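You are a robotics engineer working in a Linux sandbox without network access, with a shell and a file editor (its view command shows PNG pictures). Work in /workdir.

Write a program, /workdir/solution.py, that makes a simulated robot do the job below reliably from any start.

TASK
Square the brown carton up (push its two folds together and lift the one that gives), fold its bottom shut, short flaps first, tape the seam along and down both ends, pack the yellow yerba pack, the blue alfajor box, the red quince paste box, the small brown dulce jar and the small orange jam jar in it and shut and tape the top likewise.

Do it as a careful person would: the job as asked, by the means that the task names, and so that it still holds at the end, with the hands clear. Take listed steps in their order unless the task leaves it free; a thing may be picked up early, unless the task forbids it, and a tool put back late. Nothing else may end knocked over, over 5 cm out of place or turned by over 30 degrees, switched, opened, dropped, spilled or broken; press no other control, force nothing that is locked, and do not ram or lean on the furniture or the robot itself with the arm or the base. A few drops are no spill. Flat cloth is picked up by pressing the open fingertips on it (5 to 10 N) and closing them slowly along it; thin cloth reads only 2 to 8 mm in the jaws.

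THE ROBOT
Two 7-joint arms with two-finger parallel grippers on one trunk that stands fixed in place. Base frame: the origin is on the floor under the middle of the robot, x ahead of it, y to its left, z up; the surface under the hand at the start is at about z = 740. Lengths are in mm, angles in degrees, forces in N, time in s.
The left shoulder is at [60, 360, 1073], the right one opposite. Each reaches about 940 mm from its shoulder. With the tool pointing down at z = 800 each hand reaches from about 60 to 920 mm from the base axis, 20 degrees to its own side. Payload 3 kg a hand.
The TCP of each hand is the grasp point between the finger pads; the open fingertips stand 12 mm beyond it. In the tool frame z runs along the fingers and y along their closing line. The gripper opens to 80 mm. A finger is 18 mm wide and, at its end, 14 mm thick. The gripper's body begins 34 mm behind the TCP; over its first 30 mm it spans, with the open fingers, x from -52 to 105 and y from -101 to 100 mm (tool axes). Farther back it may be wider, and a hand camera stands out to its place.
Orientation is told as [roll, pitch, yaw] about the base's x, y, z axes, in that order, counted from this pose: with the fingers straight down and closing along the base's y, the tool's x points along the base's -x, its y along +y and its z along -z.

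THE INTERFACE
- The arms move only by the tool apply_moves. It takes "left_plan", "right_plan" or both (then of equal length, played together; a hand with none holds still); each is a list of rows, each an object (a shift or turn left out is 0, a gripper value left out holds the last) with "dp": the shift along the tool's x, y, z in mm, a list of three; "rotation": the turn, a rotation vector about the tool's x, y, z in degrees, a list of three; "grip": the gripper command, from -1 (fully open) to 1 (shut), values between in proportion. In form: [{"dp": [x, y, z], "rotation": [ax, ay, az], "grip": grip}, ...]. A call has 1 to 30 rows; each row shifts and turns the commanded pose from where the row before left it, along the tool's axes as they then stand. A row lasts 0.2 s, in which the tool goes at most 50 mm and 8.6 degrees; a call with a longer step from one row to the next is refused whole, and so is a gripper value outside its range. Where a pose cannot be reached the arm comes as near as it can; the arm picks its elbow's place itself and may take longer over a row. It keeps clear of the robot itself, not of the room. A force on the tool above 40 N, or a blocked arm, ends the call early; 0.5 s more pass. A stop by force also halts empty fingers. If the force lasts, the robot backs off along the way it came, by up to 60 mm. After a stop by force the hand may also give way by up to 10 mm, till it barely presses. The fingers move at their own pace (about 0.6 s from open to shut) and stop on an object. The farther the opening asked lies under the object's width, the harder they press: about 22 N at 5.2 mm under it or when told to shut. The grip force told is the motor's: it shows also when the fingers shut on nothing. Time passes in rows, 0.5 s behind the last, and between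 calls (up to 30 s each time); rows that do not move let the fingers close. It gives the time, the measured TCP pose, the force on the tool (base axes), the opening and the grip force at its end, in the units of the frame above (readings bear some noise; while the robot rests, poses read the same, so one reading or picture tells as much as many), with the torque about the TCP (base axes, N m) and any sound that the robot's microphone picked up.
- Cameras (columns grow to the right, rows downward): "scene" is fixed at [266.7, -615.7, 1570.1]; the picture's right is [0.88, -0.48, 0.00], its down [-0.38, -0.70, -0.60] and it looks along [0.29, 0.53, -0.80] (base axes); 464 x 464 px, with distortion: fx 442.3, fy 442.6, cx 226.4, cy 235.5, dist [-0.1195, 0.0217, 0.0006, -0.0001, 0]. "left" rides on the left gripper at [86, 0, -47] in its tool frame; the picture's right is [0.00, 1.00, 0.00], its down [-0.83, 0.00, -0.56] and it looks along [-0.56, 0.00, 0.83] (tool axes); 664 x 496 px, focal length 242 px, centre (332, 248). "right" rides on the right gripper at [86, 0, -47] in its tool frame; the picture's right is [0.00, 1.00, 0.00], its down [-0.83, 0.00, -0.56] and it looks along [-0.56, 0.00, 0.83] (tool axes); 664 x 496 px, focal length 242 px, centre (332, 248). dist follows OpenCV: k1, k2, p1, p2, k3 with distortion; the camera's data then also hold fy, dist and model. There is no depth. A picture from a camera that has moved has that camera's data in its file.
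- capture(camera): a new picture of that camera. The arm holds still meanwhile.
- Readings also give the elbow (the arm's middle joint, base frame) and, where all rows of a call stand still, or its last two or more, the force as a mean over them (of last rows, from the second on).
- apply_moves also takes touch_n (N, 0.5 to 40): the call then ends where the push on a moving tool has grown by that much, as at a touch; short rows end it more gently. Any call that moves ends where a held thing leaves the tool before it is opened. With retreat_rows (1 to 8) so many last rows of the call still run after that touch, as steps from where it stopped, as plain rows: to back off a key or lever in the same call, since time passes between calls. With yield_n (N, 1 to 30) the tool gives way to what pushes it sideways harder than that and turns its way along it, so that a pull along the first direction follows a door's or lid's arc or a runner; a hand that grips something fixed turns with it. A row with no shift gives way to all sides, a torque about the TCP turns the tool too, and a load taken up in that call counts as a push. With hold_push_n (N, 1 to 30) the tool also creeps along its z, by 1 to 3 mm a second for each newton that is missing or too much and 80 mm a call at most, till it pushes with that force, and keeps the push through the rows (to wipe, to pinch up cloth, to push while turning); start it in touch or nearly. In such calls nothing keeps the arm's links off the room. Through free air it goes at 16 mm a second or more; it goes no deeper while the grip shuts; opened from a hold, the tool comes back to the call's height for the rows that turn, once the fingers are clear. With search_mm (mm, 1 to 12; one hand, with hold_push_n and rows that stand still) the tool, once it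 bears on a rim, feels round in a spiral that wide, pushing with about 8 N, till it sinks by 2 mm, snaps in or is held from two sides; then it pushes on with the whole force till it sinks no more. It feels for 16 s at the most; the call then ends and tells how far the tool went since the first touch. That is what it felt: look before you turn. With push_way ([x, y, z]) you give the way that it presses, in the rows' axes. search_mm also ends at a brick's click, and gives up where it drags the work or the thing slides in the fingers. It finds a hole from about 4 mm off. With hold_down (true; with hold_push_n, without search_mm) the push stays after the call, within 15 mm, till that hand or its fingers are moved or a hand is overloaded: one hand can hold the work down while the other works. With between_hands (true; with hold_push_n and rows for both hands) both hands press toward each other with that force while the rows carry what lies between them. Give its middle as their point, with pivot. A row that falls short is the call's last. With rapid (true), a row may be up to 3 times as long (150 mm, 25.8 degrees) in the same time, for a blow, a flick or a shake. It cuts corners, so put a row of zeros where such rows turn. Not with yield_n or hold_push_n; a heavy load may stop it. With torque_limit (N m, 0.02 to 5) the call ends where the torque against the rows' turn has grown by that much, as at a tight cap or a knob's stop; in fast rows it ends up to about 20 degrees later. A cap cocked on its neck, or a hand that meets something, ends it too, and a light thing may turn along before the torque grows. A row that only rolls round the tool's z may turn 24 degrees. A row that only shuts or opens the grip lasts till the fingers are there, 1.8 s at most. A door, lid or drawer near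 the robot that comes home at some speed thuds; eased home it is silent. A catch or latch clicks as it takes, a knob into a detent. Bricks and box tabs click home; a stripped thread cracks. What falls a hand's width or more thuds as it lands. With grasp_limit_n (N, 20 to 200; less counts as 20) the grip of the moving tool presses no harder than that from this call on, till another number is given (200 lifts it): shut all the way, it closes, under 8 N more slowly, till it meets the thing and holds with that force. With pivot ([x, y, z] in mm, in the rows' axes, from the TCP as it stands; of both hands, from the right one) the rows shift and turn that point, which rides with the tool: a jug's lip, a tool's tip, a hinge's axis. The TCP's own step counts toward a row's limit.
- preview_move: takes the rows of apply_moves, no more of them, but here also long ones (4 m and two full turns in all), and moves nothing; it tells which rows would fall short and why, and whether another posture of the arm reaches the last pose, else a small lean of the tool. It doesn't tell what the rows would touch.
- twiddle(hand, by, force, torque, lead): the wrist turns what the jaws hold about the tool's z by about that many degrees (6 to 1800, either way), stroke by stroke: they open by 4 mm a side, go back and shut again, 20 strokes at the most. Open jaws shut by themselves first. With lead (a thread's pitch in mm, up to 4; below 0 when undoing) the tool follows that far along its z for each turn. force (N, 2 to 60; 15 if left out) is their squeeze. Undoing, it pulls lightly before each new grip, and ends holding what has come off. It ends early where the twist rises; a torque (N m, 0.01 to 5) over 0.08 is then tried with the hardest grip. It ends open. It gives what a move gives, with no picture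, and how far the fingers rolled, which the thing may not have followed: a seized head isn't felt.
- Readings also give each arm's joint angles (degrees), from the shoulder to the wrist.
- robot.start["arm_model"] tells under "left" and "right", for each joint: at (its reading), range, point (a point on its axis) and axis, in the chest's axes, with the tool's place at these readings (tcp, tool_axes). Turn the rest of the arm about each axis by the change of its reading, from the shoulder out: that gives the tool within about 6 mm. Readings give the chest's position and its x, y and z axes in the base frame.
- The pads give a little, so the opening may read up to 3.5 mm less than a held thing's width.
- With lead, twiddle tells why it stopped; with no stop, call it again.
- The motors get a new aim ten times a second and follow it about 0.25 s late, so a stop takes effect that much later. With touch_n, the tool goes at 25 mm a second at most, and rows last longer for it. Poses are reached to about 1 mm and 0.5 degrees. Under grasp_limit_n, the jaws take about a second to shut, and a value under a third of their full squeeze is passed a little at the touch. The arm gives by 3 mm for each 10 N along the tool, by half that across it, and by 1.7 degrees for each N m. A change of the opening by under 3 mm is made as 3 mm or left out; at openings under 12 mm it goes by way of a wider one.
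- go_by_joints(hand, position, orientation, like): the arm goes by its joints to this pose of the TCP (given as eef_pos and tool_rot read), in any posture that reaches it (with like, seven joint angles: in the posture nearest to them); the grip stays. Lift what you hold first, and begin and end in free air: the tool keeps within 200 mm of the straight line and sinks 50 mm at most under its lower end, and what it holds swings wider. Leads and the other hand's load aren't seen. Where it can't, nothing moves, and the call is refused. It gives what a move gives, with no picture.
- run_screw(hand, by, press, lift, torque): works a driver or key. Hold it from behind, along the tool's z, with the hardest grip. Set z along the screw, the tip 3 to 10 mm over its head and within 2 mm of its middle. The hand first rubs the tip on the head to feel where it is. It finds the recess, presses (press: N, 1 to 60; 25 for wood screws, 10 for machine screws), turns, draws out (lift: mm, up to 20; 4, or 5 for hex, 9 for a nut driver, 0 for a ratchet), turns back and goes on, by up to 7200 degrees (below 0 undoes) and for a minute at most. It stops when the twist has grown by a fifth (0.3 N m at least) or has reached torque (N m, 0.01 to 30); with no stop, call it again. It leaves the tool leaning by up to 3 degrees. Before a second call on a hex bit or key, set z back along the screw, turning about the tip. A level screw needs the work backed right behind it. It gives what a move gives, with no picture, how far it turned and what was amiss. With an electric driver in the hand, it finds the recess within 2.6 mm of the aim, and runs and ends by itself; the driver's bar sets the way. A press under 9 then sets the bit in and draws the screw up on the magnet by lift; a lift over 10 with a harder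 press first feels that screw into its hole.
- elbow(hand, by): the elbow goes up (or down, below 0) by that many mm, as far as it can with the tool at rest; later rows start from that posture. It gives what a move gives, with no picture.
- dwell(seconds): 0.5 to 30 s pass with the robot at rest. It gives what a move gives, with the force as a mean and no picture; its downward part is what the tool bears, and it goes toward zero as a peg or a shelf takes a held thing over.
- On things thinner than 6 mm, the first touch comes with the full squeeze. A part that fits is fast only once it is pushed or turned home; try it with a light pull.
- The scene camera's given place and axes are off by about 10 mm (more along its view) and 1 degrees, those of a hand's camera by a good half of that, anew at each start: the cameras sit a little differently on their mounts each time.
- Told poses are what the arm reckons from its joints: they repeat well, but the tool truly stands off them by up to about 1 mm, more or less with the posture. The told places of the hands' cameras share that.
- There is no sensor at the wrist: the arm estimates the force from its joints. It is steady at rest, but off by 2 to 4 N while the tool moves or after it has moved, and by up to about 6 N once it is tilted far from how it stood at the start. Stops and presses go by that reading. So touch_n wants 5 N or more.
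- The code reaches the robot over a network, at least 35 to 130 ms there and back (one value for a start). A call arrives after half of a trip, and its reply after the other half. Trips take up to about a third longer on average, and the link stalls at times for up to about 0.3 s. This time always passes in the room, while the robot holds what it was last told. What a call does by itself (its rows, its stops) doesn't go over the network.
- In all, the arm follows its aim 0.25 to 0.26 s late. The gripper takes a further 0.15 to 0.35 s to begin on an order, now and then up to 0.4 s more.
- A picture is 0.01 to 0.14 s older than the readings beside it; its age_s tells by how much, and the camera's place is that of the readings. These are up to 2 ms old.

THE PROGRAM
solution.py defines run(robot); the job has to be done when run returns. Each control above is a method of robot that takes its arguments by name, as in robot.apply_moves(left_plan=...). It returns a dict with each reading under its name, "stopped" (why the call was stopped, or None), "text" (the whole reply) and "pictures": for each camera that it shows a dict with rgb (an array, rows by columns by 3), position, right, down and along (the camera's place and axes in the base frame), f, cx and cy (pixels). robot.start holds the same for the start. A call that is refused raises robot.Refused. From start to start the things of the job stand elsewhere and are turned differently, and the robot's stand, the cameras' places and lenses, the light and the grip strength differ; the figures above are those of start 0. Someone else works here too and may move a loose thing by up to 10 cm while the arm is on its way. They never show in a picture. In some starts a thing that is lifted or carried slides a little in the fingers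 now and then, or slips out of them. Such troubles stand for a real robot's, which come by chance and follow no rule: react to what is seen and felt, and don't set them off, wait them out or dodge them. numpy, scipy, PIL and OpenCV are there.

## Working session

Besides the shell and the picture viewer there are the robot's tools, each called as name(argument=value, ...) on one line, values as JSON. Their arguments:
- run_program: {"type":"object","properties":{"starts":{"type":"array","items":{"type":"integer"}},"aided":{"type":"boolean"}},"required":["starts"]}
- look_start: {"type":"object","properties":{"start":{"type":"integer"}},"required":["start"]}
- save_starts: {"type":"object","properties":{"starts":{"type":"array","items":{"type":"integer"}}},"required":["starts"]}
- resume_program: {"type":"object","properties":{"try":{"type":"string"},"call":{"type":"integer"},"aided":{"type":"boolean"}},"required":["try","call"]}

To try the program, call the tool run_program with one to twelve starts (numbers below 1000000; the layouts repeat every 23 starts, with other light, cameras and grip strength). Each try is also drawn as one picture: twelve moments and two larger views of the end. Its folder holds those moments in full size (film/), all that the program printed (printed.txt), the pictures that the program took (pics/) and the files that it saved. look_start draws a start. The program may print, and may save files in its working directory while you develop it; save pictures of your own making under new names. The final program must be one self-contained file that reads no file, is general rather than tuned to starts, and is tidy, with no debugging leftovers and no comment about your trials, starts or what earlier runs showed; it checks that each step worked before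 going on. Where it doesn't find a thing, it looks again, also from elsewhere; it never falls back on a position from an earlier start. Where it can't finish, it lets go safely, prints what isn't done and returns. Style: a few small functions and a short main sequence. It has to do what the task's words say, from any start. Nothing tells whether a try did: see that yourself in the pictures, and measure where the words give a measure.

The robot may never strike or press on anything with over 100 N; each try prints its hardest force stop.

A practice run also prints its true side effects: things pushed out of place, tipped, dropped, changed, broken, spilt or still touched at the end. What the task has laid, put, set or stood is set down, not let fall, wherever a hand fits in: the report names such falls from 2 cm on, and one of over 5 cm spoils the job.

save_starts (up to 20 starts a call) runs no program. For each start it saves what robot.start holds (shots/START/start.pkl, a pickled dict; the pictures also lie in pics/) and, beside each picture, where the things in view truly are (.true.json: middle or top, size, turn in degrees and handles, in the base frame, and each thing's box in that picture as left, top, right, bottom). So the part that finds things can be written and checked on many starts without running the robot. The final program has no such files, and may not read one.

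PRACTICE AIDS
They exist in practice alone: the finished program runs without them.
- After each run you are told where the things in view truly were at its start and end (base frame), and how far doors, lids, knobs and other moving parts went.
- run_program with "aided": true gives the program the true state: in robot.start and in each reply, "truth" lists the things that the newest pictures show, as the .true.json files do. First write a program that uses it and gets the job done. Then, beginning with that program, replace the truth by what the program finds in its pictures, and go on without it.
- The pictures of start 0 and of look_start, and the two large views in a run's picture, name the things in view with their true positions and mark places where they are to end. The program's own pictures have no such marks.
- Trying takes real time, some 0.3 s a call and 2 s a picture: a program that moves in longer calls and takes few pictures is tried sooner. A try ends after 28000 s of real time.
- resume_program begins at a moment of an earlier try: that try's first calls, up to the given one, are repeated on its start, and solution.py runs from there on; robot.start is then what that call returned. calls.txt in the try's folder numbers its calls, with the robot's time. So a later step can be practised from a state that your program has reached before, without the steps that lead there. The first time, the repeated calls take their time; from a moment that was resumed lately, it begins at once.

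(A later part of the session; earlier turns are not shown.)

```bash
cd /workdir/dev/src; cat x_dev.py t_clamp.py t_top.py e21i.py
```

```text
import json, os
np.set_printoptions(suppress=True, precision=1, linewidth=200)
def truth(rep, name):
    for t in rep.get('truth', []):
        if t['name'] == name: return t
def flaps(rep):
    out = []
    for t in rep.get('truth', []):
        n = t['name']
        if n == 'brown carton': out.append(f"C{[round(x) for x in t['centre']]} y{t['yaw']:.0f} t{t['tilt']}")
        elif n == 'brown carton inside': out.append(f"I{[round(x) for x in t['top']]}")
        elif n in ('brown carton left wall', 'brown carton right wall'): out.append(f"w={t['now']:.0f}")
        elif n.startswith('brown carton') and n.endswith('flap'): out.append(n.split()[3][0].upper() + n.split()[2][0] + f"={t['now']:.0f}")
    return ' '.join(sorted(set(out)))
def say(rig, *a): print(*a, rig.force["left"].round(0), rig.force["right"].round(0), flaps(rig.reply).replace("Bb=90 ", "").replace("Bf=90 ", "").replace("Bl=90 ", "").replace("Br=90 ", ""))
def snap(rig, *cams):
    for c in cams: rep = rig.robot.capture(camera=c)
    return rep
def world2():
    T = np.eye(4)
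    return [block(T, (348, 1148), (-800, 400), (600, 740)), block(place(805, -190, 740, -2) @ ry(36), (0, 150), (-210, 210), (0, 328)),
            block(place(709, 69, 740, -112), (-75, 75), (-140, 135), (0, 75)), block(place(579, -635, 740, 0), (-153, 153), (-62, 62), (0, 58))]
def site_of(rep):
    """True carton frame from its inside."""
    t = truth(rep, 'brown carton inside'); c = truth(rep, 'brown carton')
    return place(*t['top'][:2], 740, wrap(c['yaw'], 180))
def clamp_pose(half, roll):
    lean = 14 * cos(roll)
    return shift(0, half + 9 * abs(sin(lean))) @ ry(roll) @ rx(lean - 90) @ rz(90) @ DOWN @ shift(0, 0, -12)


def clamp_plan(start, end, size, contact, roll, turn):
    """Clamp a box of this size standing at start, turn it about y, and set it down at end."""
    half, top = size[1] / 2, np.hypot(size[0], size[2]) / 2 + 15 if turn else size[2] / 2 + 5
    low = size[0] / 2 if turn == 90 else size[2] / 2
    stations = [(0, size[2] / 2, 22), (0, size[2] / 2, 6), (0, size[2] / 2, -4.5)]
    stations += [(f, top, -4.5) for f in np.linspace(0, 1, 13)] + [(1, low + 8, -4.5), (1, low - 1, -4.5), (1, low - 1, 22)]
    frames = [blend(start, end, f) @ shift(*apply(shift(0, 0, z) @ ry(turn * f), contact)) for f, z, _ in stations]
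    return pair(frames, [clamp_pose(half + gap, roll + turn * f) for f, _, gap in stations])
def score(plan, blocks):
    return [round(best_chain(h, plan[h], blocks)[0]) for h in plan], [round(hand_gap(plan[h], blocks)) for h in plan]
def on_flap(half, hinge, r, angle, across=0):
    """A point on the outside of the flap hinged at y = half, folded in by the angle."""
    return shift(across, half, hinge) @ rx(angle) @ shift(0, 2, r) @ rx(-angle)
def end_push(r, angle, lean, cam, hinge, across=0):
    """The inner finger of the open hand on a short flap (frame: y towards that end, camera towards x = cam)."""
    return on_flap(121.5, hinge, r, angle, across) @ rx(-lean) @ rz(90 + 90 * cam) @ DOWN @ shift(0, 0, -11) @ rz(90 + 90 * cam) @ shift(0, 50, 0) @ rz(-90 - 90 * cam)
def side_push(r, angle, hinge, lean=30):
    k = np.clip((angle - 30) / 60, 0, 1)
    return on_flap(81.75, hinge, r, angle) @ rx(-lean) @ rz(-90) @ DOWN @ shift(9 - 16 * k, 0, -11)
def bridge(r, angle, cam, hinge, across=50, pitch=22):
    """The outer finger of the open hand on a short flap, the other one reaching over the middle."""
    return on_flap(121.5, hinge, r, angle, across * cam) @ shift(0, -41 - 6 * angle / 90, 0) @ rz(90 + 90 * cam) @ ry(pitch) @ DOWN @ shift(8, 0, -11)
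def arms_gap(chains):
    n = max(len(c) for c in chains.values()); P = {}
    for h, c in chains.items(): P[h] = balls(h, c[np.linspace(0, len(c) - 1, n).round().astype(int)])
    return (norm(P['left'][0][:, :, None] - P['right'][0][:, None]) - P['left'][1][:, None] - P['right'][1]).min()
def run(robot):
    rig = Rig(robot); W = world2(); W.pop(2); site = place(504, -200.5, 740, 15); C = [block(site, (-124, 124), (-128, 128), (0, 184))]
    far, near = site @ rz(-90), site @ rz(90)
    st = [(-18, -35, 30), (0, -35, 30), (20, -25, 30), (40, 10, 35), (55, 45, 40), (75, 45, 40), (88, 45, 40)]
    plan = {'right': [far @ bridge(70 + 3 * max(a, 0) / 90, a, 1, 99, 50, 12) for a, _, _ in st],
            'left': [near @ end_push(60 - 15 * max(a, 0) / 90, a + max(a - 40, 0) * 0.15, lean, 1, 99, y) for a, y, lean in st]}
    for h in plan: plan[h].insert(0, shift(0, 0, 70) @ plan[h][0])
    print(score(plan, W))
    rig.nudge(['left'], (-60, 150, 60)); rig.grip(HANDS, 80)
    for h in HANDS: rig.travel(h, plan[h], W + C, W)
    rig.move(part(plan, 1, 2), step=20)
    for k in range(2, 8): rig.move(part(plan, k, k + 1), step=7); say(rig, 'short', k)
    snap(rig, 'right', 'scene')
    rig.move({'left': [near @ end_push(30, 80, 40, 1, 99, 45), near @ end_push(-20, 80, 40, 1, 130, 45), near @ end_push(-40, 80, 40, 1, 230, 45)]}, step=10); say(rig, 'let go')
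    A = [site @ side_push(68, a, 103, 35) for a in (-50, -30, -10, 10, 30, 50)]
    A.insert(0, shift(0, 20, 90) @ A[0])
    rig.grip(['left'], 50); rig.travel('left', A, W + C, W)
    for p in A[1:]: rig.move({'left': [p]}, step=8); say(rig, 'A')
    snap(rig, 'right', 'scene')
    rig.move({'right': [site @ shift(0, -25, 60) @ inv(site) @ rig.aim['right'], site @ shift(0, -120, 130) @ inv(site) @ rig.aim['right']]}, step=12); say(rig, 'out')
    rig.move({'left': [site @ side_push(r, a, 103, 35) for r, a in ((60, 70), (50, 85), (48, 95))]}, step=8); say(rig, 'A shut')
    B = [site @ rz(180) @ side_push(r, a, 103, 35) for r, a in ((68, -50), (68, -30), (68, 0), (68, 30), (58, 60), (50, 85), (48, 95))]
    rig.grip(['right'], 50); rig.move({'right': [shift(0, 0, 90) @ B[0]]})
    for p in B: rig.move({'right': [p]}, step=8); say(rig, 'B')
    rig.rest(10)
    rig.move(pair(site, [side_push(48, a, 103, 35) for a in (70, 50, 30)] + [shift(0, 60, 100) @ side_push(58, 20, 103, 35)]), step=12); say(rig, 'free')
    print(flaps(snap(rig, 'left', 'scene')))
```

```bash
cd /workdir/dev/src; cat t_gun.py t_pack.py; for f in e21a e21b e21c e21d e21e e21h; do echo "## $f"; cat $f.py; done
```

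```text
GRASP = shift(-45, -17, 0) @ DOWN
GUN_BALLS = [np.array([*apply(inv(GRASP), b[:3]), b[3]]) for b in
             [(-138, -17, 0, 20), (-100, -17, 0, 20), (35, 9, 0, 60), (95, -20, 0, 42), (135, -42, 0, 36)]]
def roller(a, z, tilt): return shift(a, 0, z) @ ry(90 - tilt) @ rx(90) @ shift(-141.5, 50.5, 0) @ GRASP
def carton_block(site, size=(247, 167, 184)): return block(site, (-size[0] / 2, size[0] / 2), (-size[1] / 2, size[1] / 2), (0, size[2]))
def clamp(rig, plan, W, here):
    rig.grip(HANDS, 50)
    for hand in HANDS:
        rig.travel(hand, [shift(0, 0, 130) @ plan[hand][0]] + plan[hand], W + [here], W)
    rig.move(part(plan, 0, 2)); say(rig, 'near')
    rig.move(part(plan, 2, 3), step=3); say(rig, 'clamped')
    rig.move(part(plan, 3, 4), step=15); say(rig, 'lifted')
    rig.move(part(plan, 4, 10), step=25, turn=5); say(rig, 'half')
    rig.move(part(plan, 10, -2), step=25, turn=5); say(rig, 'turned')
    rig.move(part(plan, -2, -1), step=3); say(rig, 'down')
    rig.move(part(plan, -1), step=6); say(rig, 'free')
    rig.nudge(HANDS, (0, 0, 130))
def best(hand, options, blocks, load=()):
    return max(options, key=lambda poses: min(best_chain(hand, poses, blocks, load)[0], 30))
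def pinch_slide(rig, start, end, top, W):
    def plan(cam):
        hold = shift(0, 81.75, top - 18) @ rz(cam) @ DOWN
        return [shift(0, 0, 60) @ start @ hold] + [blend(start, end, f) @ hold for f in np.linspace(0, 1, 9)] + [shift(0, 0, 60) @ end @ hold]
    poses = best('left', [plan(0), plan(180)], W)
    rig.grip(['left'], 40); rig.travel('left', poses, W + [carton_block(start, (247, 167, top))], W)
    rig.move({'left': poses[1:2]}, step=20); rig.grip(['left'], 0, 20); rig.move({'left': poses[2:-1]}, step=15); rig.grip(['left'], 30); rig.move({'left': poses[-1:]})
def spread_pose(r, angle, hinge=103):
    """A fingertip on the inside of the left long flap, which leans out by the angle."""
    return shift(0, 81.75, hinge) @ rx(-angle) @ shift(0, -2, r) @ rx(angle - 8) @ rz(-90) @ DOWN @ shift(-9, 0, -12)
def spread(rig, site, W, most):
    plan = pair(site, [shift(0, 80, 90) @ spread_pose(58, -12), shift(0, 0, 50) @ spread_pose(58, -12)] + [spread_pose(58, a) for a in (-12, *np.linspace(0, most, 6))])
    rig.grip(HANDS, 50)
    for hand in HANDS: rig.travel(hand, plan[hand], W + [carton_block(site)], W)
    rig.move(part(plan, 1, 3), step=20)
    for k in range(3, 9): rig.move(part(plan, k, k + 1), step=7); say(rig, 'spread', k)
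    rig.move(pair(site, [spread_pose(58, most / 2), spread_pose(58, 5), shift(0, 0, 90) @ spread_pose(58, 5)]), step=15); say(rig, 'left')
ITEMS = {'yellow yerba pack': (115, 55, 60), 'blue alfajor box': (110, 52, 52), 'red quince paste box': (75, 32, 45), 'small brown dulce jar': (51, 51, 68), 'small orange jam jar': (51, 51, 68)}
def slot(site, x, y, z, tilt, side=1):
    """A frame in the carton with x across it (the camera looks from y = side) and its underside swung to +x."""
    return site @ shift(x, y, z) @ ry(-tilt) @ rz(-90 * side)
def where(rig, site, name):
    t = truth(rig.reply, name)
    return (apply(inv(site), t['centre']).round(0), round(wrap(t['yaw'] - heading(site), 180)), t['tilt']) if t else None
def pack(rig, site, W, name, item, x, tilt, options, shove=()):
    L, w, h = ITEMS[name]; hand = 'left'; depth = 6 if L > 100 else 4
    z = 3.5 + (h - depth) * cos(tilt) + w / 2 * abs(sin(tilt))
    found = []
    for y, pitch, side in options:
        hold = ry(pitch) @ DOWN
        way = [slot(site, 0, y, 290, 0, side) @ hold, slot(site, 0, y, 120, 0, side) @ hold, slot(site, x, y, z + 12, tilt, side) @ hold, slot(site, x, y, z - 4, tilt, side) @ hold]
        m = best_chain(hand, way, W)[0]
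        for a in (0, 180) if L > w else range(0, 360, 30):
            for lean in (0, 6, -6, 12, -12) if L > w else (0,):
                grasp = item @ rz(a) @ shift(0, 0, -depth - abs(lean) / 4) @ rx(lean) @ hold
                poses = [grasp @ shift(0, 0, -60), grasp, shift(-20, 10, 110) @ grasp]
                found.append((min(m, best_chain(hand, poses, W[:2])[0], 20) - abs(lean) / 2 - abs(pitch - options[0][1]) / 10, a, lean, y, pitch, side, poses, way, hold))
    m, a, lean, y, pitch, side, poses, way, hold = max(found, key=lambda f: f[0]); print(name, round(m), a, lean, y, pitch, side)
    C = [block(site, (-124, 124), (-128, 128), (0, 184))]
    rig.grip([hand], min(w + 20, 80)); rig.travel(hand, poses, W + C, W[:2] + C)
    rig.move({hand: poses[1:2]}, step=20); rig.grip([hand], 0, 20); o = rig.opening[hand]
    rig.move({hand: poses[2:]}, step=20); t = truth(rig.reply, name); print('lifted', o, rig.opening[hand], t and (apply(inv(rig.pose[hand] @ inv(hold)), t['centre']).round(0), t['tilt']))
    rig.load[hand] = [np.array([*apply(inv(hold), (s * (L - w) / 2, 0, depth - h / 2)), 40]) for s in (-1, 0, 1)]
    rig.travel(hand, way, W + C, W)
    rig.move({hand: way[1:3]}, step=20, turn=4)
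    rig.move({hand: way[3:]}, step=3, touch_n=6); say(rig, 'down', round(rig.pose[hand][2, 3] - 740 - z), where(rig, site, name))
    rig.grip([hand], w + 8); rig.load[hand] = ()
    rig.move({hand: [rig.aim[hand] @ shift(0, 0, -25), slot(site, x / 2, y, h + 40, 0, side) @ hold]}, step=15); say(rig, 'free', where(rig, site, name))
    if shove:
        (x0, t0, z0), (x1, t1, z1), opening = shove; hold = ry(12) @ DOWN; y = -8 * side
        rig.grip([hand], 0)
        rig.move({hand: [slot(site, x0, y, h + 30, t0, side) @ hold, slot(site, x0, y, z0, t0, side) @ hold]}, step=10); say(rig, 'behind', where(rig, site, name))
        rig.move({hand: [slot(site, x1, y, z1, t1, side) @ hold]}, step=5, turn=4); say(rig, 'shoved', where(rig, site, name))
        if opening:
            rig.grip([hand], opening / 2); rig.grip([hand], opening); say(rig, 'pushed', where(rig, site, name), rig.opening[hand]); rig.grip([hand], 40)
    rig.move({hand: [slot(site, 0, y, 120, 0, side) @ hold, slot(site, 0, y, 240, 0, side) @ hold]})
    rep = rig.robot.capture(camera=hand); print(where(rig, site, name), flaps(rep))
    return place(*(np.array(truth(rep, 'brown carton left top flap')['centre']) + truth(rep, 'brown carton right top flap')['centre'])[:2] / 2, 740, truth(rep, 'brown carton')['yaw'])
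## e21a
def run(robot):
    rig = Rig(robot); W = world2(); site = place(536, -187, 740, 35)
    rig.load['right'] = GUN_BALLS
    rig.nudge(['left'], (0, 0, 80)); rig.nudge(['right'], (-15, -10, 100))
    home = place(579, -635, 769, 0) @ GRASP
    rig.travel('right', [shift(0, 0, 120) @ home, home], W[:3] + [carton_block(site)], W[:3]); say(rig, 'over home')
    rig.move({'right': [shift(0, 0, 15) @ home]}); rig.move({'right': [shift(0, 0, -8) @ home]}, step=4, touch_n=6); say(rig, 'set', rig.pose['right'][:3, 3])
    rig.grip(['right'], 60); rig.load['right'] = (); rig.nudge(['right'], (0, 0, 100))
    print(truth(snap(rig, 'right'), 'red tape gun'))
    size = (247, 167, 184); site2 = place(536, -210, 740, 12)
    clamp(rig, clamp_plan(site, site2, size, (0, 0, 22), -120, 0), W, carton_block(site))
    snap(rig, 'scene')
    clamp(rig, clamp_plan(site2, site2, size, (0, 0, 15), -180, 180), W, carton_block(site2))
    print(flaps(snap(rig, 'left', 'right', 'scene')))
## e21b
def cp(half, roll, lean):
    return shift(0, half + 9 * abs(sin(lean))) @ ry(roll) @ rx(lean - 90) @ rz(90) @ DOWN @ shift(0, 0, -12)
def run(robot):
    rig = Rig(robot); W = world2(); site = place(503, -217, 740, 12)
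    for lean, sq in ((5, 4.5), (10, 4.5), (13, 4.5), (16, 4.5), (20, 4.5), (20, 8), (30, 4.5), (45, 4.5)):
        def go(z, gap, **k): rig.move(pair(site @ shift(0, 0, z), [cp(83.5 + gap, 0, lean)]), **k)
        go(125, 15); go(125, -sq, step=4); f = rig.force['left'][1]
        go(150, -sq, step=8); print(lean, sq, round(f), rig.force['left'].round(0), truth(rig.reply, 'brown carton')['centre'], end=' | ')
        go(125, -sq, step=8); print(rig.force['left'].round(0)); go(125, 15, step=8)
## e21c
def run(robot):
    rig = Rig(robot); W = world2(); site = place(503, -217, 740, 12); size = (247, 167, 184)
    plan = clamp_plan(site, place(520, -250, 740, 12), size, (0, 0, 6), -180, 180); print(score(plan, W))
    clamp(rig, plan, W, carton_block(site))
    print(flaps(snap(rig, 'left', 'right', 'scene')))
## e21d
def run(robot):
    rig = Rig(robot); W = world2(); site = place(521, -251, 740, 12)
    rig.nudge(['left'], (0, 120, 100))
    def at(x, y, z): return site @ shift(x, y, z) @ rz(-90) @ DOWN     # camera towards +y
    rig.travel('right', [at(0, -33, 240), at(0, -33, 45)], W + [carton_block(site)], W)
    rig.grip(['right'], 50)
    def go(x, y, z, step=5):
        rig.move({'right': [at(x, y, z)]}, step=step); c = truth(rig.reply, 'brown carton')
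        print(x, y, z, apply(inv(site), c['centre']).round(1), c['yaw'], c['tilt'], rig.force['right'].round(0), flaps(rig.reply).split('748]')[-1])
    snap(rig, 'right')
    go(0, -33, 170, 10); go(0, -33, 130); go(0, -33, 90); snap(rig, 'right', 'scene'); go(0, -33, 45)
    snap(rig, 'right')
    for y in (-45, -55, -60): go(0, y, 45, 3)
    for y in (-35, -25, -20): go(0, y, 45, 3)
    go(0, -32, 45)
    for x in (15, 25, 30): go(x, -32, 45, 3)
    for x in (0, -15, -25): go(x, -32, 45, 3)
## e21e
def run(robot):
    rig = Rig(robot); W = world2()
    rig.nudge(['right'], (0, 0, 200))
    P = np.array([520, -20, 1100.])
    rig.travel('right', [shift(*P) @ shift(0, -120, 0) @ DOWN], W)
    # left camera looks along -y at the right hand's side
    cam = np.eye(4); cam[:3, :3] = np.array([[0, 1, 0], [-0.83, 0, -0.56], [-0.56, 0, 0.83]]).T; cam[:3, :3] = Rotation.from_matrix(cam[:3, :3]).as_matrix(); cam[:3, 3] = 86, 0, -47
    want = np.eye(4); want[:3, :3] = np.array([[1, 0, 0], [0, 0, 1], [0, -1, 0]]).T; want[:3, 3] = P + [-20, 200, 80]
    rig.travel('left', [want @ inv(cam)], W)
    snap(rig, 'left'); print(rig.pose['right'].round(2))
    for a in (45, 90):
        rig.move({'right': [shift(*P) @ shift(0, -120, 0) @ rz(a) @ DOWN]}); snap(rig, 'left')
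## e21h
def run(robot):
    rig = Rig(robot); W = world2(); site = place(523.5, -194.5, 740, 15)
    P = {'yellow yerba pack': (721, 64), 'blue alfajor box': (806, 29), 'red quince paste box': (596, 115), 'small brown dulce jar': (671, 140), 'small orange jam jar': (632, 44)}
    B = [(-8, 12, 1), (0, 25, 1)]
    S = [(-38, -22, B, ((0, 0, 46), (-12, -8, 46), 80)), (24, 10, B, ((-22, -10, 50), (14, 0, 44), 70)), (-24, -10, B, ((10, 0, 41), (-12, 0, 41), 0)),
         (15, 0, [(-30, -5, 1)]), (15, 0, [(30, 25, 1)])]
    for (name, p), s in zip(P.items(), S):
        site = pack(rig, site, W, name, place(*p, 745 + ITEMS[name][2], -112), *s)
```

```bash
cd /workdir/dev; ls; cat tape0.py; echo '##'; cat flap0.py; echo '## e17'; cat e17.py
```

```text
a.png
aik.py
aik0.py
b.png
cam.py
clamp0.py
e1.py
e10.py
e11.py
e12.py
e13.py
e14.py
e15.py
e16.py
e17.py
e18.py
e19.py
e2.py
e3.py
e4.py
e5.py
e6.py
e7.py
e8.py
e9.py
flap0.py
gun0.py
k1.py
k2.py
k3.py
k4.py
k5.py
kin.py
lay.py
lib0.py
m0.png
m1.png
mk.sh
mont.py
s1.py
src
t.py
tape0.py
tr.py
v.py
variant.txt
c1 = np.array([528, -190.5, 0.]); e = turn(Z, 32) @ np.array([1, 0, 0.]); n = np.cross(Z, e)
def loc(F): return np.round([F @ e, F @ n, F[2]], 0)
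def heard(rep): return [l for l in rep['text'].splitlines() if l.startswith('heard')] or ''
def go(g, a, z, tilt=0, step=5, nn=0):
    rep = g.move(right=gp(c1 + e * a + Z * z + n * nn, tilt, -e), step=step)
    print(round(a), round(z), tilt, loc(g.force('right')), loc(g.force('left')), flaps(rep).replace('Bl=90 Br=90', '')[:42], slip(g, rep)[12:], heard(rep))
    return rep
def view(g, a, nn, z, ta, tz):
    joints_to(g, 'left', *look_pose(c1 + e * a + n * nn + Z * z, c1 + e * ta + Z * tz, Z)); return g.r.capture(camera='left')
##
def flaps(rep):
    out = []
    for t in rep.get('truth', []):
        n = t['name']
        if n == 'brown carton': out.append(f"C{[round(x) for x in t['centre']]} y{t['yaw']:.0f} t{t['tilt']}")
        elif n == 'brown carton left wall': out.append(f"w={t['now']:.0f}")
        elif n.startswith('brown carton') and n.endswith('flap'): out.append(n.split()[3][0].upper() + n.split()[2][0] + f"={t['now']:.0f}")
    return ' '.join(sorted(out))
def FF(g): return f"{g.force('left').round(0)} {g.force('right').round(0)}"
def short_pose(c, e, s, cam, r, phi, lam=22, mu=20, H=919):
    n = np.cross(Z, e); f = np.radians(phi)
    P = np.array([c[0], c[1], H]) + s * e * 121.5 + r * (-s * np.sin(f) * e + np.cos(f) * Z) + 2 * (s * np.cos(f) * e + np.sin(f) * Z) - cam * n * 10
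    R = turn(n, s * mu) @ turn(e, cam * lam) @ frame(-Z, cam * n)
    k = np.sign(R[:, 1] @ (-s * e))
    return P - R @ np.array([-7, k * 50, 11.]), R
def long_pose(c, e, s, r, phi, mu=30, H=923, along=0):
    n = np.cross(Z, e) * s; f = np.radians(phi)
    P = np.array([c[0], c[1], H]) + e * along + n * 81.75 + r * (-np.sin(f) * n + np.cos(f) * Z) + 2 * (np.cos(f) * n + np.sin(f) * Z)
    R = turn(np.cross(Z, n), mu) @ frame(-Z, n)
    k = np.clip((phi - 30) / 60, 0, 1)
    return P - R @ np.array([-9 + 16 * k, 0, 11.]), R
## e17
def run(robot):
    g = Rig(robot)
    g.aim['left'] = (np.array([530, -190, 931.]) - e * 70, down(32)); g.aim['right'] = gp(np.array([530, -190, 878]) + e * 150, 0, -e)
    g.move(left=(g.aim['left'][0] - Z * 5, None), step=3)
    g.move(right=gp(c1 + e * 145 + Z * 870, 0, -e), step=5)
    for a in (134, 132, 130, 128): go(g, a, 870, step=2)
    for z in (880, 900, 915): go(g, 128, z)
    for t in (15, 30, 45, 60, 75, 90): go(g, 120 + 8 * np.cos(np.radians(t)) + 0, 921 + 13.5 * np.sin(np.radians(t)), step=3)
    for a in (110, 30): rep = go(g, a, 934.5, step=8)
    rep = g.move(left=(g.aim['left'][0] + Z * 60 - e * 20, None), step=15); print(flaps(rep))
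    rep = g.move(left=(g.aim['left'][0] + Z * 40 + n * 150, None), grip=-1)
    print(flaps(view(g, 260, 200, 980, 100, 890)))
```

```bash
cd /workdir/dev; cat gun0.py; for f in e11 e12 e14 e15 e16 e18 e19; do echo "## $f"; cat $f.py; done
```

```text
Tg = frame([0, 0, -1], [-1, 0, 0]); pg = np.array([-45, -17, 0.])
def gp(r, tilt, d=np.array([-1, 0, 0.])):
    zg = np.cross(Z, d); G = turn(zg, tilt) @ np.column_stack([-Z, -d, zg])
    return (np.array(r, float) + G @ (pg - ROLLER), G @ Tg)
def slip(g, rep):
    t = truth(rep, 'red tape gun')
    if not t: return ''
    p, R = g.pose('right'); return 'gun in tool %s' % np.round(R.T @ (np.array(t['centre']) - p), 0)
## e11
def run(robot):
    g = Rig(robot)
    t = truth(robot.start, 'brown carton'); C = np.array([*t['centre'][:2], 740.]); a = np.radians(t['yaw'])
    u = np.array([np.cos(a), np.sin(a), 0]); v = np.cross(Z, u)
    def tipL(uu, z, lean=0, d=7.):
        R = turn(v, -lean) @ frame(-Z, -u); return (C + u * uu + Z * z - R @ np.array([-9, 0, d]), R)
    def tipR(uu, z, lean=0, d=7.):
        R = turn(v, lean) @ frame(-Z, u); return (C + u * uu + Z * z - R @ np.array([-9, 0, d]), R)
    g.move(left=tipL(-135, 120), right=tipR(295, 120, -14), grip=-0.25)
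    g.move(left=tipL(-130, 20, 5), right=tipR(292, 20, -14), step=30)
    g.move(left=tipL(-130, 8, 5), right=tipR(292, 7, -14), step=4)
    robot.capture(camera='right')
    rep = g.move(left=tipL(-117, 8, 5), right=tipR(277, 7, -14), step=5)
    rep = g.move(left=tipL(-111, 8, 5), right=tipR(271, 19, -14), step=3); print(brief(rep))
    def conf(th, tilt, ub):
        r = np.radians(th); b = np.radians(tilt)
        B = np.array([ub, 3.5]); A = B + 240 * np.array([-np.cos(b), np.sin(b)]); Cc = B + 160 * np.array([np.cos(r - b), np.sin(r - b)])
        return A, Cc
    K = [(15, 0, 120, 5, -10, 5, 7), (30, 0, 120, 5, -5, 2, 7), (45, 3, 120, 8, 0, 0, 7), (60, 12, 120, 15, 5, -1, 7), (75, 22, 120, 28, 15, -2, 7), (90, 30, 120, 38, 25, -2, 8), (105, 35, 120, 42, 30, -3, 9), (118, 38, 120, 46, 35, -3, 10),
         (130, 40, 110, 52, 38, -3, 10), (140, 42, 100, 57, 40, -3, 10), (133, 48, 80, 50, 42, -3, 10), (125, 55, 60, 40, 45, -3, 10), (118, 62, 45, 32, 47, -3, 10), (112, 70, 30, 22, 48, -3, 10), (106, 80, 20, 12, 50, -3, 10)]
    for th, tilt, ub, ll, lr, sq, d in K:
        A, Cc = conf(th, tilt, ub); e = unit(Cc - A) * sq
        rep = g.move(left=tipL(A[0] + e[0], A[1] + e[1] + 4 * (th < 40), ll, d), right=tipR(Cc[0] - e[0], Cc[1] - e[1], lr, d), step=6); print(th, tilt, g.force('left'), g.force('right'), brief(rep))
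        if th in (140, 106): robot.capture(camera='right'); robot.capture(camera='left'); robot.capture(camera='scene')
    def strut(tilt, pen):
        b = np.radians(tilt); A = np.array([20, 3.5]) + (243 - pen) * np.array([-np.cos(b), np.sin(b)]); return tipL(A[0], A[1], 92 - tilt, 12)
    rep = g.move(left=strut(80, 2), step=3); print(g.force('left'), brief(rep))
    for d in (5, 12, 25, 60):
        rep = g.move(right=tipR(Cc[0] + d, Cc[1] - min(d, 15), lr, 10), step=5); print(d, g.force('left'), brief(rep))
    for tilt in (85, 90, 95):
        rep = g.move(left=strut(tilt, 2), step=5); print(tilt, g.force('left'), brief(rep))
    robot.capture(camera='left')
    rep = g.move(left=[strut(90, 2), strut(90, -30)], step=5); print(brief(rep))
    rep = robot.dwell(seconds=3); print(brief(rep))
    state(robot.capture(camera='scene'))
## e12
def run(robot):
    g = Rig(robot)
    c = np.array([560, -313 + 7, 891.])
    g.move(left=(g.pose('left')[0] + [0, 120, 0], None), right=(g.pose('right')[0] + [0, -20, 160], None), grip=-0.25)
    P = clamp_poses(c + Z * 90, 0, -90, 170)
    for h in P: joints_to(g, h, *P[h])
    jj(g)
    g.move(**seq([clamp_poses(c, 0, -90, 140), clamp_poses(c, 0, -90, 105)]))
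    robot.capture(camera='left'); robot.capture(camera='right'); rep = robot.capture(camera='scene')
    for half in (88, 83, 79.5):
        rep = g.move(**clamp_poses(c, 0, -90, half), step=4); print(half, g.force('left'), g.force('right'), pose_line(rep))
    rep = g.move(**clamp_poses(c + Z * 70, 0, -90, half), step=15); print(g.force('left'), g.force('right'), pose_line(rep))
    m1 = np.array([560, -306, 935.]); m2 = np.array([560, -230, 935.])
    def at(m, psi): return clamp_poses(m + turn([0, 1, 0], psi + 90) @ Z * 28, 0, psi, half)
    rep = g.move(**seq([at(m1 + (m2 - m1) * f, -90 + 90 * f) for f in np.linspace(0, 1, 14)])); print(g.force('left'), g.force('right'), pose_line(rep)); jj(g)
    c = m2 + [28, 0, 0]; c[2] = 880
    rep = g.move(**clamp_poses(c, 0, 0, half), step=20); c[2] = 870
    rep = g.move(**clamp_poses(c, 0, 0, half), step=3); print(g.force('left'), g.force('right'), pose_line(rep))
    robot.capture(camera='scene')
    rep = g.move(**clamp_poses(c, 0, 0, 100), step=4); print(g.force('left'), g.force('right'), pose_line(rep))
    rep = g.move(**seq([clamp_poses(c, 0, 0, 130), clamp_poses(c + Z * 200, 0, 0, 170, 20)])); jj(g)
    robot.capture(camera='left'); robot.capture(camera='right'); rep = robot.capture(camera='scene'); print(pose_line(rep))
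## e14
def run(robot):
    g = Rig(robot)
    c0 = np.array([541, -191, 0.]); c1 = np.array([490, -190, 0.])
    def at(f, z): 
        T = turn(Z, 50 + 25 * f); return (c0 + (c1 - c0) * f + T @ np.array([0, 81, z]), T @ down(0))
    g.move(left=[at(0, 1030), at(0, 985)], step=25); g.grip('left', 0)
    rep = g.move(left=[at(f, 986) for f in np.linspace(0, 1, 8)], step=15); print(FF(g), flaps(rep))
    g.grip('left', 30); g.move(left=at(1, 1080))
    rep = robot.capture(camera='left'); print(flaps(rep))
    e = turn(Z, 75) @ np.array([1, 0, 0.])
    def both(r, phi, dz=0, **k): return {h: (lambda p, R: (p + Z * dz, R))(*short_pose(c1, e, s, 1, r, phi, lam=0, mu=30)) for h, s in (('left', 1), ('right', -1))}
    g.move(**both(60, -30, 120), grip=-1)
    g.move(**both(60, -30), step=25); jj(g); print(FF(g))
    robot.capture(camera='scene')
    for phi in (0, 15, 30, 50, 70, 90):
        rep = g.move(**both(55 if phi < 40 else 48, phi), step=7); print(phi, FF(g), flaps(rep))
    robot.capture(camera='scene')
    rep = g.move(**seq([both(48, p) for p in (70, 50, 30, 10)]), step=7); print('back', FF(g), flaps(rep))
    rep = g.move(**seq([both(48, p) for p in (30, 50, 70, 90)] + [both(47, 105)]), step=7); print(105, FF(g), flaps(rep))
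    rep = g.move(**both(45, 120), step=5); print(120, FF(g), flaps(rep))
    rep = g.move(**seq([both(48, p) for p in (100, 70, 50, 30)] + [both(58, 30, 100)]), step=10); print('back', FF(g), flaps(rep))
    print(flaps(robot.dwell(seconds=10)))
    print(flaps(robot.capture(camera='scene')))
## e15
def run(robot):
    g = Rig(robot)
    c1 = np.array([489, -187, 0.]); e = turn(Z, 76) @ np.array([1, 0, 0.])
    def both(r, phi, dz=0, **k): return {h: (lambda p, R: (p + Z * dz, R))(*long_pose(c1, e, s, r, phi)) for h, s in (('left', 1), ('right', -1))}
    g.move(left=(g.pose('left')[0] + [0, 40, 110], None), right=(g.pose('right')[0] + [0, -40, 110], None))
    g.move(left=(g.pose('left')[0] + [0, 120, 30], None), right=(g.pose('right')[0] + [60, -120, 50], None), grip=-0.5)
    P = both(60, -25, 130)
    for h in ('right', 'left'): joints_to(g, h, *P[h])
    g.move(**both(60, -25), step=25); jj(g); print(FF(g))
    robot.capture(camera='scene')
    for phi in (0, 15, 30, 50, 70, 85, 90, 94):
        rep = g.move(**both(55 if phi < 40 else 48, phi), step=7); print(phi, FF(g), flaps(rep))
        if rep['stopped']: return
    robot.capture(camera='scene'); jj(g)
    for i in range(1): rep = g.take(robot.dwell(seconds=20)); print('dwell', FF(g), flaps(rep))
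    rep = g.move(**seq([both(48, p) for p in (70, 50, 30)] + [both(58, 20, 100)]), step=10); print('back', FF(g), flaps(rep))
    print(flaps(robot.capture(camera='scene')))
## e16
def run(robot):
    g = Rig(robot)
    c0 = np.array([489, -187, 0.]); c1 = np.array([530, -190, 0.]); e = turn(Z, 32) @ np.array([1, 0, 0.])
    def both(r, phi, dz=0, **k): return {h: (lambda p, R: (p + Z * dz, R))(*long_pose(c1, e, s, r, phi)) for h, s in (('left', 1), ('right', -1))}
    g.move(left=(g.pose('left')[0] + [0, 40, 110], None), right=(g.pose('right')[0] + [0, -40, 110], None))
    g.move(left=(g.pose('left')[0] + [0, 20, 30], None), right=(g.pose('right')[0] + [60, -200, 50], None), grip=0)
    def at(f, z): 
        T = turn(Z, 76 - 44 * f); return (c0 + (c1 - c0) * f + T @ np.array([0, 81, z]), T @ down(0))
    g.move(left=[at(0, 1080), at(0, 1030), at(0, 985)], step=25); g.grip('left', 0)
    rep = g.move(left=[at(f, 986) for f in np.linspace(0, 1, 12)], step=15); print(FF(g), flaps(rep))
    g.grip('left', 30); g.move(left=at(1, 1080))
    P = both(60, -25, 130)
    for h in ('left', 'right'): joints_to(g, h, *P[h])
    g.move(**both(60, -25), step=25, grip=-0.5)
    rep = g.move(**seq([both(55 if phi < 40 else 48, phi) for phi in (0, 15, 30, 50, 70, 85, 94)]), step=7); print(FF(g), flaps(rep))
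    robot.dwell(seconds=10)
    rep = g.move(**seq([both(48, p) for p in (70, 50, 30)] + [both(58, 20, 100), both(120, -50, 100)]), step=15); print('back', FF(g), flaps(rep))
    joints_to(g, 'right', *look_pose(np.array([520, -560, 1020.]), [540, -560, 740], [-1, 0, 0]))
    t = truth(robot.capture(camera='right'), 'red tape gun')
    c = np.array(t['centre']); G = turn(Z, t['yaw']); P = c + G @ pg; R = G @ Tg
    g.move(right=(P + Z * 60, R), grip=-0.3); g.move(right=(P, R), step=15); g.grip('right', 0)
    g.move(right=(P + Z * 300, R), step=30)
    RL = down(32); H = c1 - e * 70
    joints_to(g, 'left', H + Z * 1060, RL)
    g.move(left=(H + Z * 990, RL), grip=-0.25); rep = g.move(left=(H + Z * 934, RL), step=6); print(FF(g), flaps(rep))
    rep = g.move(left=(H + Z * 931, RL), step=6); print(FF(g), flaps(rep))
    joints_to(g, 'right', *gp(c1 + e * 160 + Z * 1000, 0, -e)); jj(g)
    rep = g.move(right=gp(c1 + e * 150 + Z * 878, 0, -e), step=20); print(FF(g), flaps(rep), slip(g, rep))
    robot.capture(camera='left'); robot.capture(camera='right'); rep = robot.capture(camera='scene'); print(names(rep))
## e18
def run(robot):
    g = Rig(robot)
    g.move(left=(g.pose('left')[0] + Z * 80 + n * 60, None), right=(g.pose('right')[0] + Z * 100 - e * 20, None), grip=None)
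    g.move(right=gp(np.array([560, -520, 1000.]), 0, -e)); g.grip('left', 80)
    print(flaps(view(g, 260, 130, 1000, 120, 890)))
    print(flaps(view(g, 0, 130, 1130, 0, 920)))
    rep = view(g, -260, 130, 1000, -120, 890); rep = robot.capture(camera='scene')
    print(names(rep)); print(truth(rep, 'brown carton'))
## e19
def run(robot):
    g = Rig(robot)
    P = np.array([470, 230., 740]); h = 'left'
    P = np.array([560, -400., 752.]); h = 'right'
    g.grip(h, 0)
    def probe(tag, R, lo):
        joints_to(g, h, P + Z * 220, R)
        g.move(**{h: (P + Z * (lo + 25), R)}, step=30)
        rep = g.move(**{h: (P + Z * (lo - 45), R)}, step=5, touch_n=8)
        p, Q = g.pose(h); print(tag, 'tcp z', round(p[2] - 752, 1), 'F', g.force(h).round(0), 'T', rep[h + '_torque'], 'axes z', Q[2].round(3))
        g.move(**{h: (P + Z * 220, R)})
    Y = np.array([0, 1., 0]); X = np.array([1., 0, 0])
    probe('flat', down(0), 12)
    for a, lo in ((25, 15), (35, 35), (50, 60), (65, 85)): probe(f'cam {a}', turn(Y, -a) @ down(0), lo)
    for a, lo in ((50, 20), (60, 30), (70, 40)): probe(f'back {a}', turn(Y, -a) @ down(180), lo)
    for a, lo in ((30, 22), (45, 48), (60, 70)): probe(f'side {a}', turn(Y, -a) @ down(90), lo)
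```

View /workdir/start0/pics/000_scene.png

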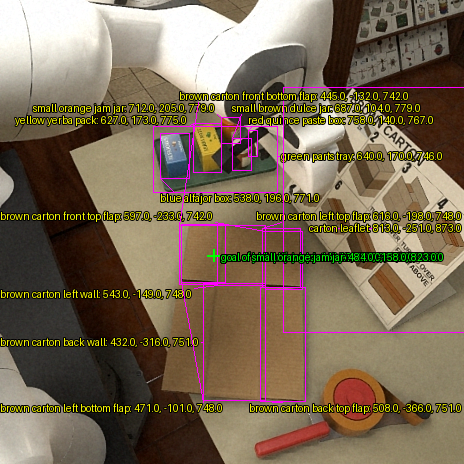

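```bash
cd /workdir/runs; ls | tail -4; cat 047_start2/printed.txt | head -30; ls 047_start2/pics 047_start2/film; cat ../dev/v.py | head -30
```

```text
044_start2
045_start2
046_start2
047_start2
([32, 43], [106, 36])
short 2 [-2. -0.  1.] [ 4.  2. -2.] C[480, -122, 792] y15 t90 I[501, -201, 748] Tb=-32 Tf=-31 Tl=4 Tr=2 w=88
short 3 [-5. -2.  3.] [6. 2. 0.] C[481, -118, 792] y13 t90 I[499, -198, 748] Tb=-32 Tf=-31 Tl=21 Tr=21 w=88
short 4 [-4. -5.  6.] [6. 2. 2.] C[493, -96, 792] y3 t90 Tb=-32 Tf=-31 Tl=40 Tr=36 w=88
short 5 [-3. -3.  8.] [4. 1. 3.] C[494, -95, 792] y2 t90 Tb=-32 Tf=-31 Tl=52 Tr=52 w=88
short 6 [-0. -2. 10.] [5. 4. 8.] C[494, -95, 792] y2 t90 Tb=-38 Tl=81 Tr=72 w=88
short 7 [ 3. -3. 11.] [ 5.  3. 18.] C[494, -95, 792] y2 t90 Tb=-56 Tl=102 Tr=82 w=88
Traceback (most recent call last):
  File "solution.py", line 381, in run
    rig.move({'left': [near @ end_push(30, 80, 40, 1, 99, 45), near @ end_push(-20, 80, 40, 1, 130, 45), near @ end_push(-40, 80, 40, 1, 230, 45)]}, step=10); say(rig, 'let go')
    ~~~~~~~~^^^^^^^^^^^^^^^^^^^^^^^^^^^^^^^^^^^^^^^^^^^^^^^^^^^^^^^^^^^^^^^^^^^^^^^^^^^^^^^^^^^^^^^^^^^^^^^^^^^^^^^^^^^^^^^^^^^^^^^^^^^^^^^^^^^^^^^^^^^^^^^^^
  File "solution.py", line 230, in move
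    raise Trouble(reply['stopped'] or 'an arm fell short of its aim')
<run_path>.Trouble: an arm fell short of its aim
047_start2/film:
00_701s.png
01_701s.png
02_701s.png
03_725s.png
04_725s.png
05_725s.png
06_725s.png
07_725s.png
08_725s.png
09_728s.png
10_728s.png
11_728s.png

047_start2/pics:
440_left.json
440_left.png
454_right.json
454_right.png
455_scene.json
455_scene.png
#!/usr/bin/env python3
"""v.py out cols scale files... ; file spec: path[:x0,y0,x1,y1][@r]"""
import sys,cv2,numpy as np,os
out,cols,sc=sys.argv[1],int(sys.argv[2]),float(sys.argv[3])
ims=[]
for f in sys.argv[4:]:
    rot=f.endswith('@r'); f=f[:-2] if rot else f
    box=None
    if ':' in f: f,b=f.split(':'); box=[int(x) for x in b.split(',')]
    im=cv2.imread(f)
    if box: im=im[box[1]:box[3],box[0]:box[2]]
    if rot: im=im[::-1,::-1]
    im=cv2.resize(np.ascontiguousarray(im),None,fx=sc,fy=sc,interpolation=cv2.INTER_CUBIC if sc>1 else cv2.INTER_AREA)
    cv2.putText(im,os.path.basename(f)[:-4],(3,14),0,0.5,(0,255,255),1)
    ims.append(im)
H=max(i.shape[0] for i in ims);W=max(i.shape[1] for i in ims)
ims=[cv2.copyMakeBorder(i,0,H-i.shape[0],0,W-i.shape[1],0) for i in ims]
while len(ims)%cols: ims.append(np.zeros_like(ims[0]))
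cv2.imwrite(out,np.vstack([np.hstack(ims[r:r+cols]) for r in range(0,len(ims),cols)]))
```

```bash
cd /workdir/dev; python3 v.py a.png 2 1.0 ../runs/047_start2/pics/454_right.png@r ../runs/047_start2/pics/455_scene.png
```

```text
(no output)
```

View /workdir/dev/a.png

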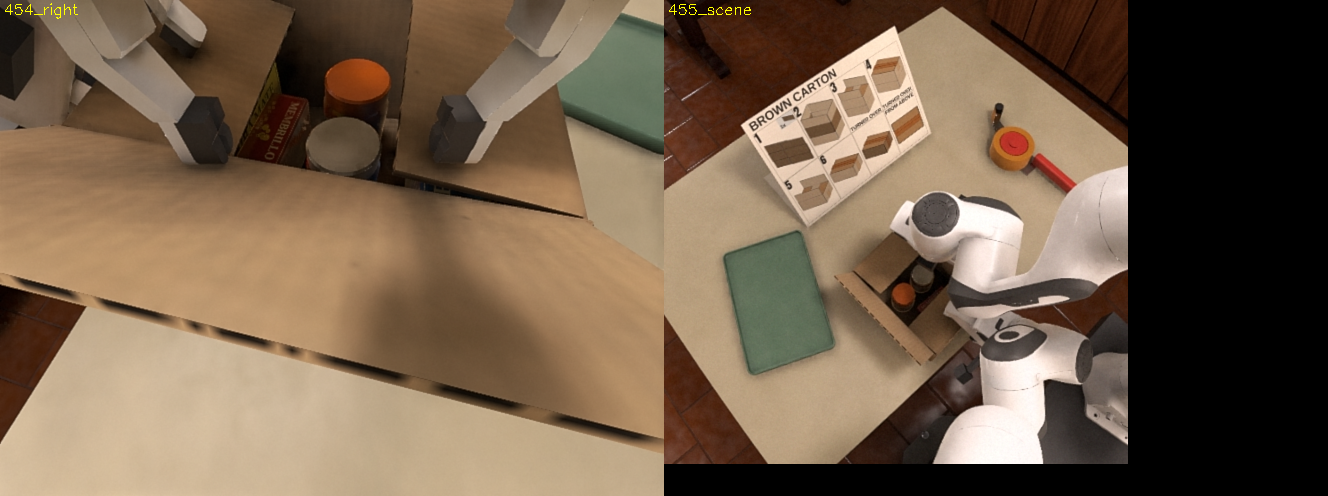

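```bash
cd /workdir/runs; for r in 029 030 031 032 033; do echo "== $r"; ls ${r}_start2/pics | grep png | tr '\n' ' '; echo; tail -14 ${r}_start2/printed.txt | cut -c1-150; done
```

```text
== 029
171_scene.png 178_scene.png 185_scene.png 190_left.png 191_right.png 192_scene.png 
left_elbow: [186.9, 133.0, 1271.1]
right_eef_pos: [582.2, -156.7, 1122.4]
right_tool_rot: [1.9, 90.0, -56.0]
right_wrist_force: [1.1, 0.4, 3.7]
right_torque: [-0.31, 0.33, -0.16]
right_opening: 21.8
right_grip_force: 40.5
right_joint angles: [-17.1, 26.3, 19.6, 99.3, 64.6, 111.0, 53.3]
right_elbow: [268.9, -395.0, 1322.0]
right joints allow a turn about the tool's z of: [60.0, -260.0]
chest position: [-0.1, 0.1, 1073.1]
chest axes: [[1.0, 0.0, 0.0001], [0.0, 1.0, -0.0001], [-0.0001, 0.0001, 1.0]]
heard: rip
Bb=90 Bf=90 Bl=90 Br=90 C[486, -120, 871] y-148 t90 Tf=2 Tr=0
== 030
195_scene.png 199_left.png 213_scene.png 221_scene.png 
-115 934 35 [ 0. -2.  0.] [-4.  1.  6.] Bb=90 Bf=90 Bl=90 C[486, -120, 871] y-148  [-46.  17.   0.] ['heard: rip']
-126 934 39 [-1. -1.  4.] [-3. -0.  4.] Bb=90 Bf=90 Bl=90 C[486, -120, 871] y-148  [-46.  18.   0.] 
-132 930 45 [ 1. -0. -4.] [-2.  2.  5.] Bb=90 Bf=90 Bl=90 C[487, -120, 871] y-148  [-45.  18.   0.] 
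-135 924 51 [-3. -0. -0.] [-1.  1.  5.] Bb=90 Bf=90 Bl=90 C[487, -120, 871] y-148  [-45.  17.   1.] 
-135 910 55 [-1. -1. -3.] [-1.  1.  5.] Bb=90 Bf=90 Bl=90 C[488, -120, 871] y-147  [-45.  18.  -0.] 
-135 890 55 [-2. -1. -2.] [-1.  1.  5.] Bb=90 Bf=90 Bl=90 C[488, -120, 871] y-147  [-46.  17.   0.] 
-135 870 55 [-4. -1. -2.] [-1.  1.  5.] Bb=90 Bf=90 Bl=90 C[488, -120, 871] y-147  [-46.  18.   0.] 
-135 870 48 [-5. -0. -4.] [-1.  1.  5.] Bb=90 Bf=90  C[488, -120, 871] y-147 t90 T [-46.  17.   1.] 
-135 870 42 [-5. -1. -5.] [-0. -0.  5.] Bb=90 Bf=90  C[488, -120, 871] y-147 t90 T [-46.  17.   0.] ['heard: snap']
-135 870 38 [-5. -0. -3.] [0. 1. 5.] Bb=90 Bf=90  C[488, -120, 871] y-146 t90 T [-46.  18.   1.] 
-135 870 34 [-6. -1. -3.] [-1.  3.  6.] Bb=90 Bf=90  C[488, -120, 871] y-146 t90 T [-45.  17.   0.] 
-135 870 30 [-8. -3. -1.] [-1.  1.  6.] Bb=90 Bf=90  C[490, -119, 871] y-145 t90 T [-45.  17.   1.] 
-150 865 34 [ 2. -1. -2.] [-1.  2.  6.] Bb=90 Bf=90  C[489, -119, 871] y-145 t90 T [-46.  17.  -0.] 
-180 870 34 [ 1. -1. -3.] [-2.  2.  7.] Bb=90 Bf=90  C[489, -119, 871] y-145 t90 T [-46.  18.   0.] 
== 031
224_scene.png 229_left.png 231_left.png 233_left.png 234_scene.png 
  STOP stopped (left hand): the force on the tool passed its limit at 53 N (the readings are from after the stop); the commanded pose is now the measu
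Bb=90 Bf=90 Bl=90 Br=90 C[493, -119, 871] y-145 t90 Tf=-1 Tl=0 w=88
Bb=90 Bf=90 Bl=90 Br=90 C[493, -119, 871] y-145 t90 Tf=-1 w=88
['brown carton', 'yellow yerba pack', 'brown carton inside', 'blue alfajor box', 'red quince paste box', 'small brown dulce jar', 'small orange jam ja
{'name': 'brown carton', 'centre': [493.0, -119.0, 871.0], 'size': [240.0, 101.0, 4.0], 'yaw': -145.0, 'tilt': 90, 'foot_top_z': [821.0, 922.0]}
== 032
172_scene.png 194_left.png 
128 870 0 [ 4. -1. -3.] [ 0. -0. 17.] Bb=90 Bf=90  C[486, -121, 871] y-148 t90 T [-45.  18.   0.] 
128 880 0 [ 2.  0. -6.] [ 0. -1. 17.] Bb=90 Bf=90  C[486, -121, 871] y-148 t90 T [-45.  18.   0.] ['heard: rip']
128 900 0 [ 4. -0. -6.] [-0. -1. 17.] Bb=90 Bf=90  C[486, -121, 871] y-148 t90 T [-45.  17.   0.] ['heard: rip']
128 915 0 [ 4. -3. -6.] [-1. -0. 17.] Bb=90 Bf=90  C[486, -121, 871] y-148 t90 T [-45.  17.   0.] ['heard: rip']
128 924 0 [ 3. -0. -3.] [-1. -1. 17.] Bb=90 Bf=90  C[486, -121, 871] y-148 t90 T [-45.  17.   1.] ['heard: rip']
127 928 0 [ 2. -2. -3.] [-1. -1. 17.] Bb=90 Bf=90  C[486, -121, 871] y-148 t90 T [-45.  17.   0.] 
126 931 0 [ 2. -0. -4.] [-1. -1. 17.] Bb=90 Bf=90  C[486, -121, 871] y-148 t90 T [-46.  17.   1.] 
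124 933 0 [ 3. -1. -3.] [-1. -1. 17.] Bb=90 Bf=90  C[486, -121, 871] y-148 t90 T [-46.  18.  -0.] 
122 934 0 [ 1. -1. -2.] [-1. -1. 17.] Bb=90 Bf=90  C[486, -121, 871] y-148 t90 T [-45.  18.   1.] 
120 934 0 [ 2. -1.  2.] [-1. -1. 17.] Bb=90 Bf=90  C[486, -121, 871] y-148 t90 T [-45.  17.   0.] 
110 934 0 [ 2. -1.  2.] [-1. -2. 16.] Bb=90 Bf=90  C[486, -121, 871] y-148 t90 T [-45.  18.   0.] 
30 934 0 [-0. -0.  4.] [-0. -2. 16.] Bb=90 Bf=90  C[486, -121, 871] y-148 t90 T [-45.  17.   0.] ['heard: rip, rip']
Bb=90 Bf=90 Bl=90 Br=90 C[486, -120, 871] y-148 t90 Tr=0 w=88
Bb=90 Bf=90 Bl=90 C[499, -128, 871] y-151 t90 Tf=-1 Tl=0 Tr=0 w=88
== 033
000_left.png 000_right.png 000_scene.png 
  short 28 right 133.6 0.3 [-97.1, -53.9, 106.5, 149.6, 163.9, 48.5, 63.3]
back 60 tcp z 118.6 F [-1.  3.  2.] T [-0.2, 0.32, -0.18] axes z [ 0.864 -0.001 -0.503]
  short 31 right 148.7 0.2 [-83.9, -53.1, 90.3, 154.8, 164.0, 49.0, 62.9]
  short 33 right 191.7 2.1 [-90.1, -39.1, 92.6, 153.6, 164.5, 47.4, 48.6]
back 70 tcp z 186.5 F [-1.  3.  1.] T [-0.22, 0.3, -0.19] axes z [ 0.927 -0.005 -0.376]
  STOP 37 stopped in row 8 (right hand): the force on the tool changed by as much as was asked; the commanded pose now lies on the row's line, as far 
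  short 37 right 40.0 0.1 [44.8, 38.5, -39.7, 131.8, 132.2, 20.0, -202.0]
side 30 tcp z 17.0 F [0. 2. 1.] T [-0.02, 0.06, -0.01] axes z [-0.002 -0.5   -0.866]
  STOP 41 stopped in row 8 (right hand): the force on the tool changed by as much as was asked; the commanded pose now lies on the row's line, as far 
  short 41 right 37.7 0.3 [99.2, -55.4, -120.1, 138.4, -156.3, 32.0, 15.0]
side 45 tcp z 40.7 F [-2.  2.  3.] T [-0.2, 0.25, -0.12] axes z [-0.002 -0.703 -0.711]
  short 44 right 17.9 0.6 [-99.0, -52.1, 107.6, 149.3, 164.0, 48.6, -209.2]
  short 45 right 79.8 1.0 [-100.2, -52.8, 109.0, 148.8, 164.4, 49.3, -208.7]
side 60 tcp z 104.8 F [-0.  2.  2.] T [-0.16, 0.32, -0.12] axes z [-0.007 -0.859 -0.512]
```

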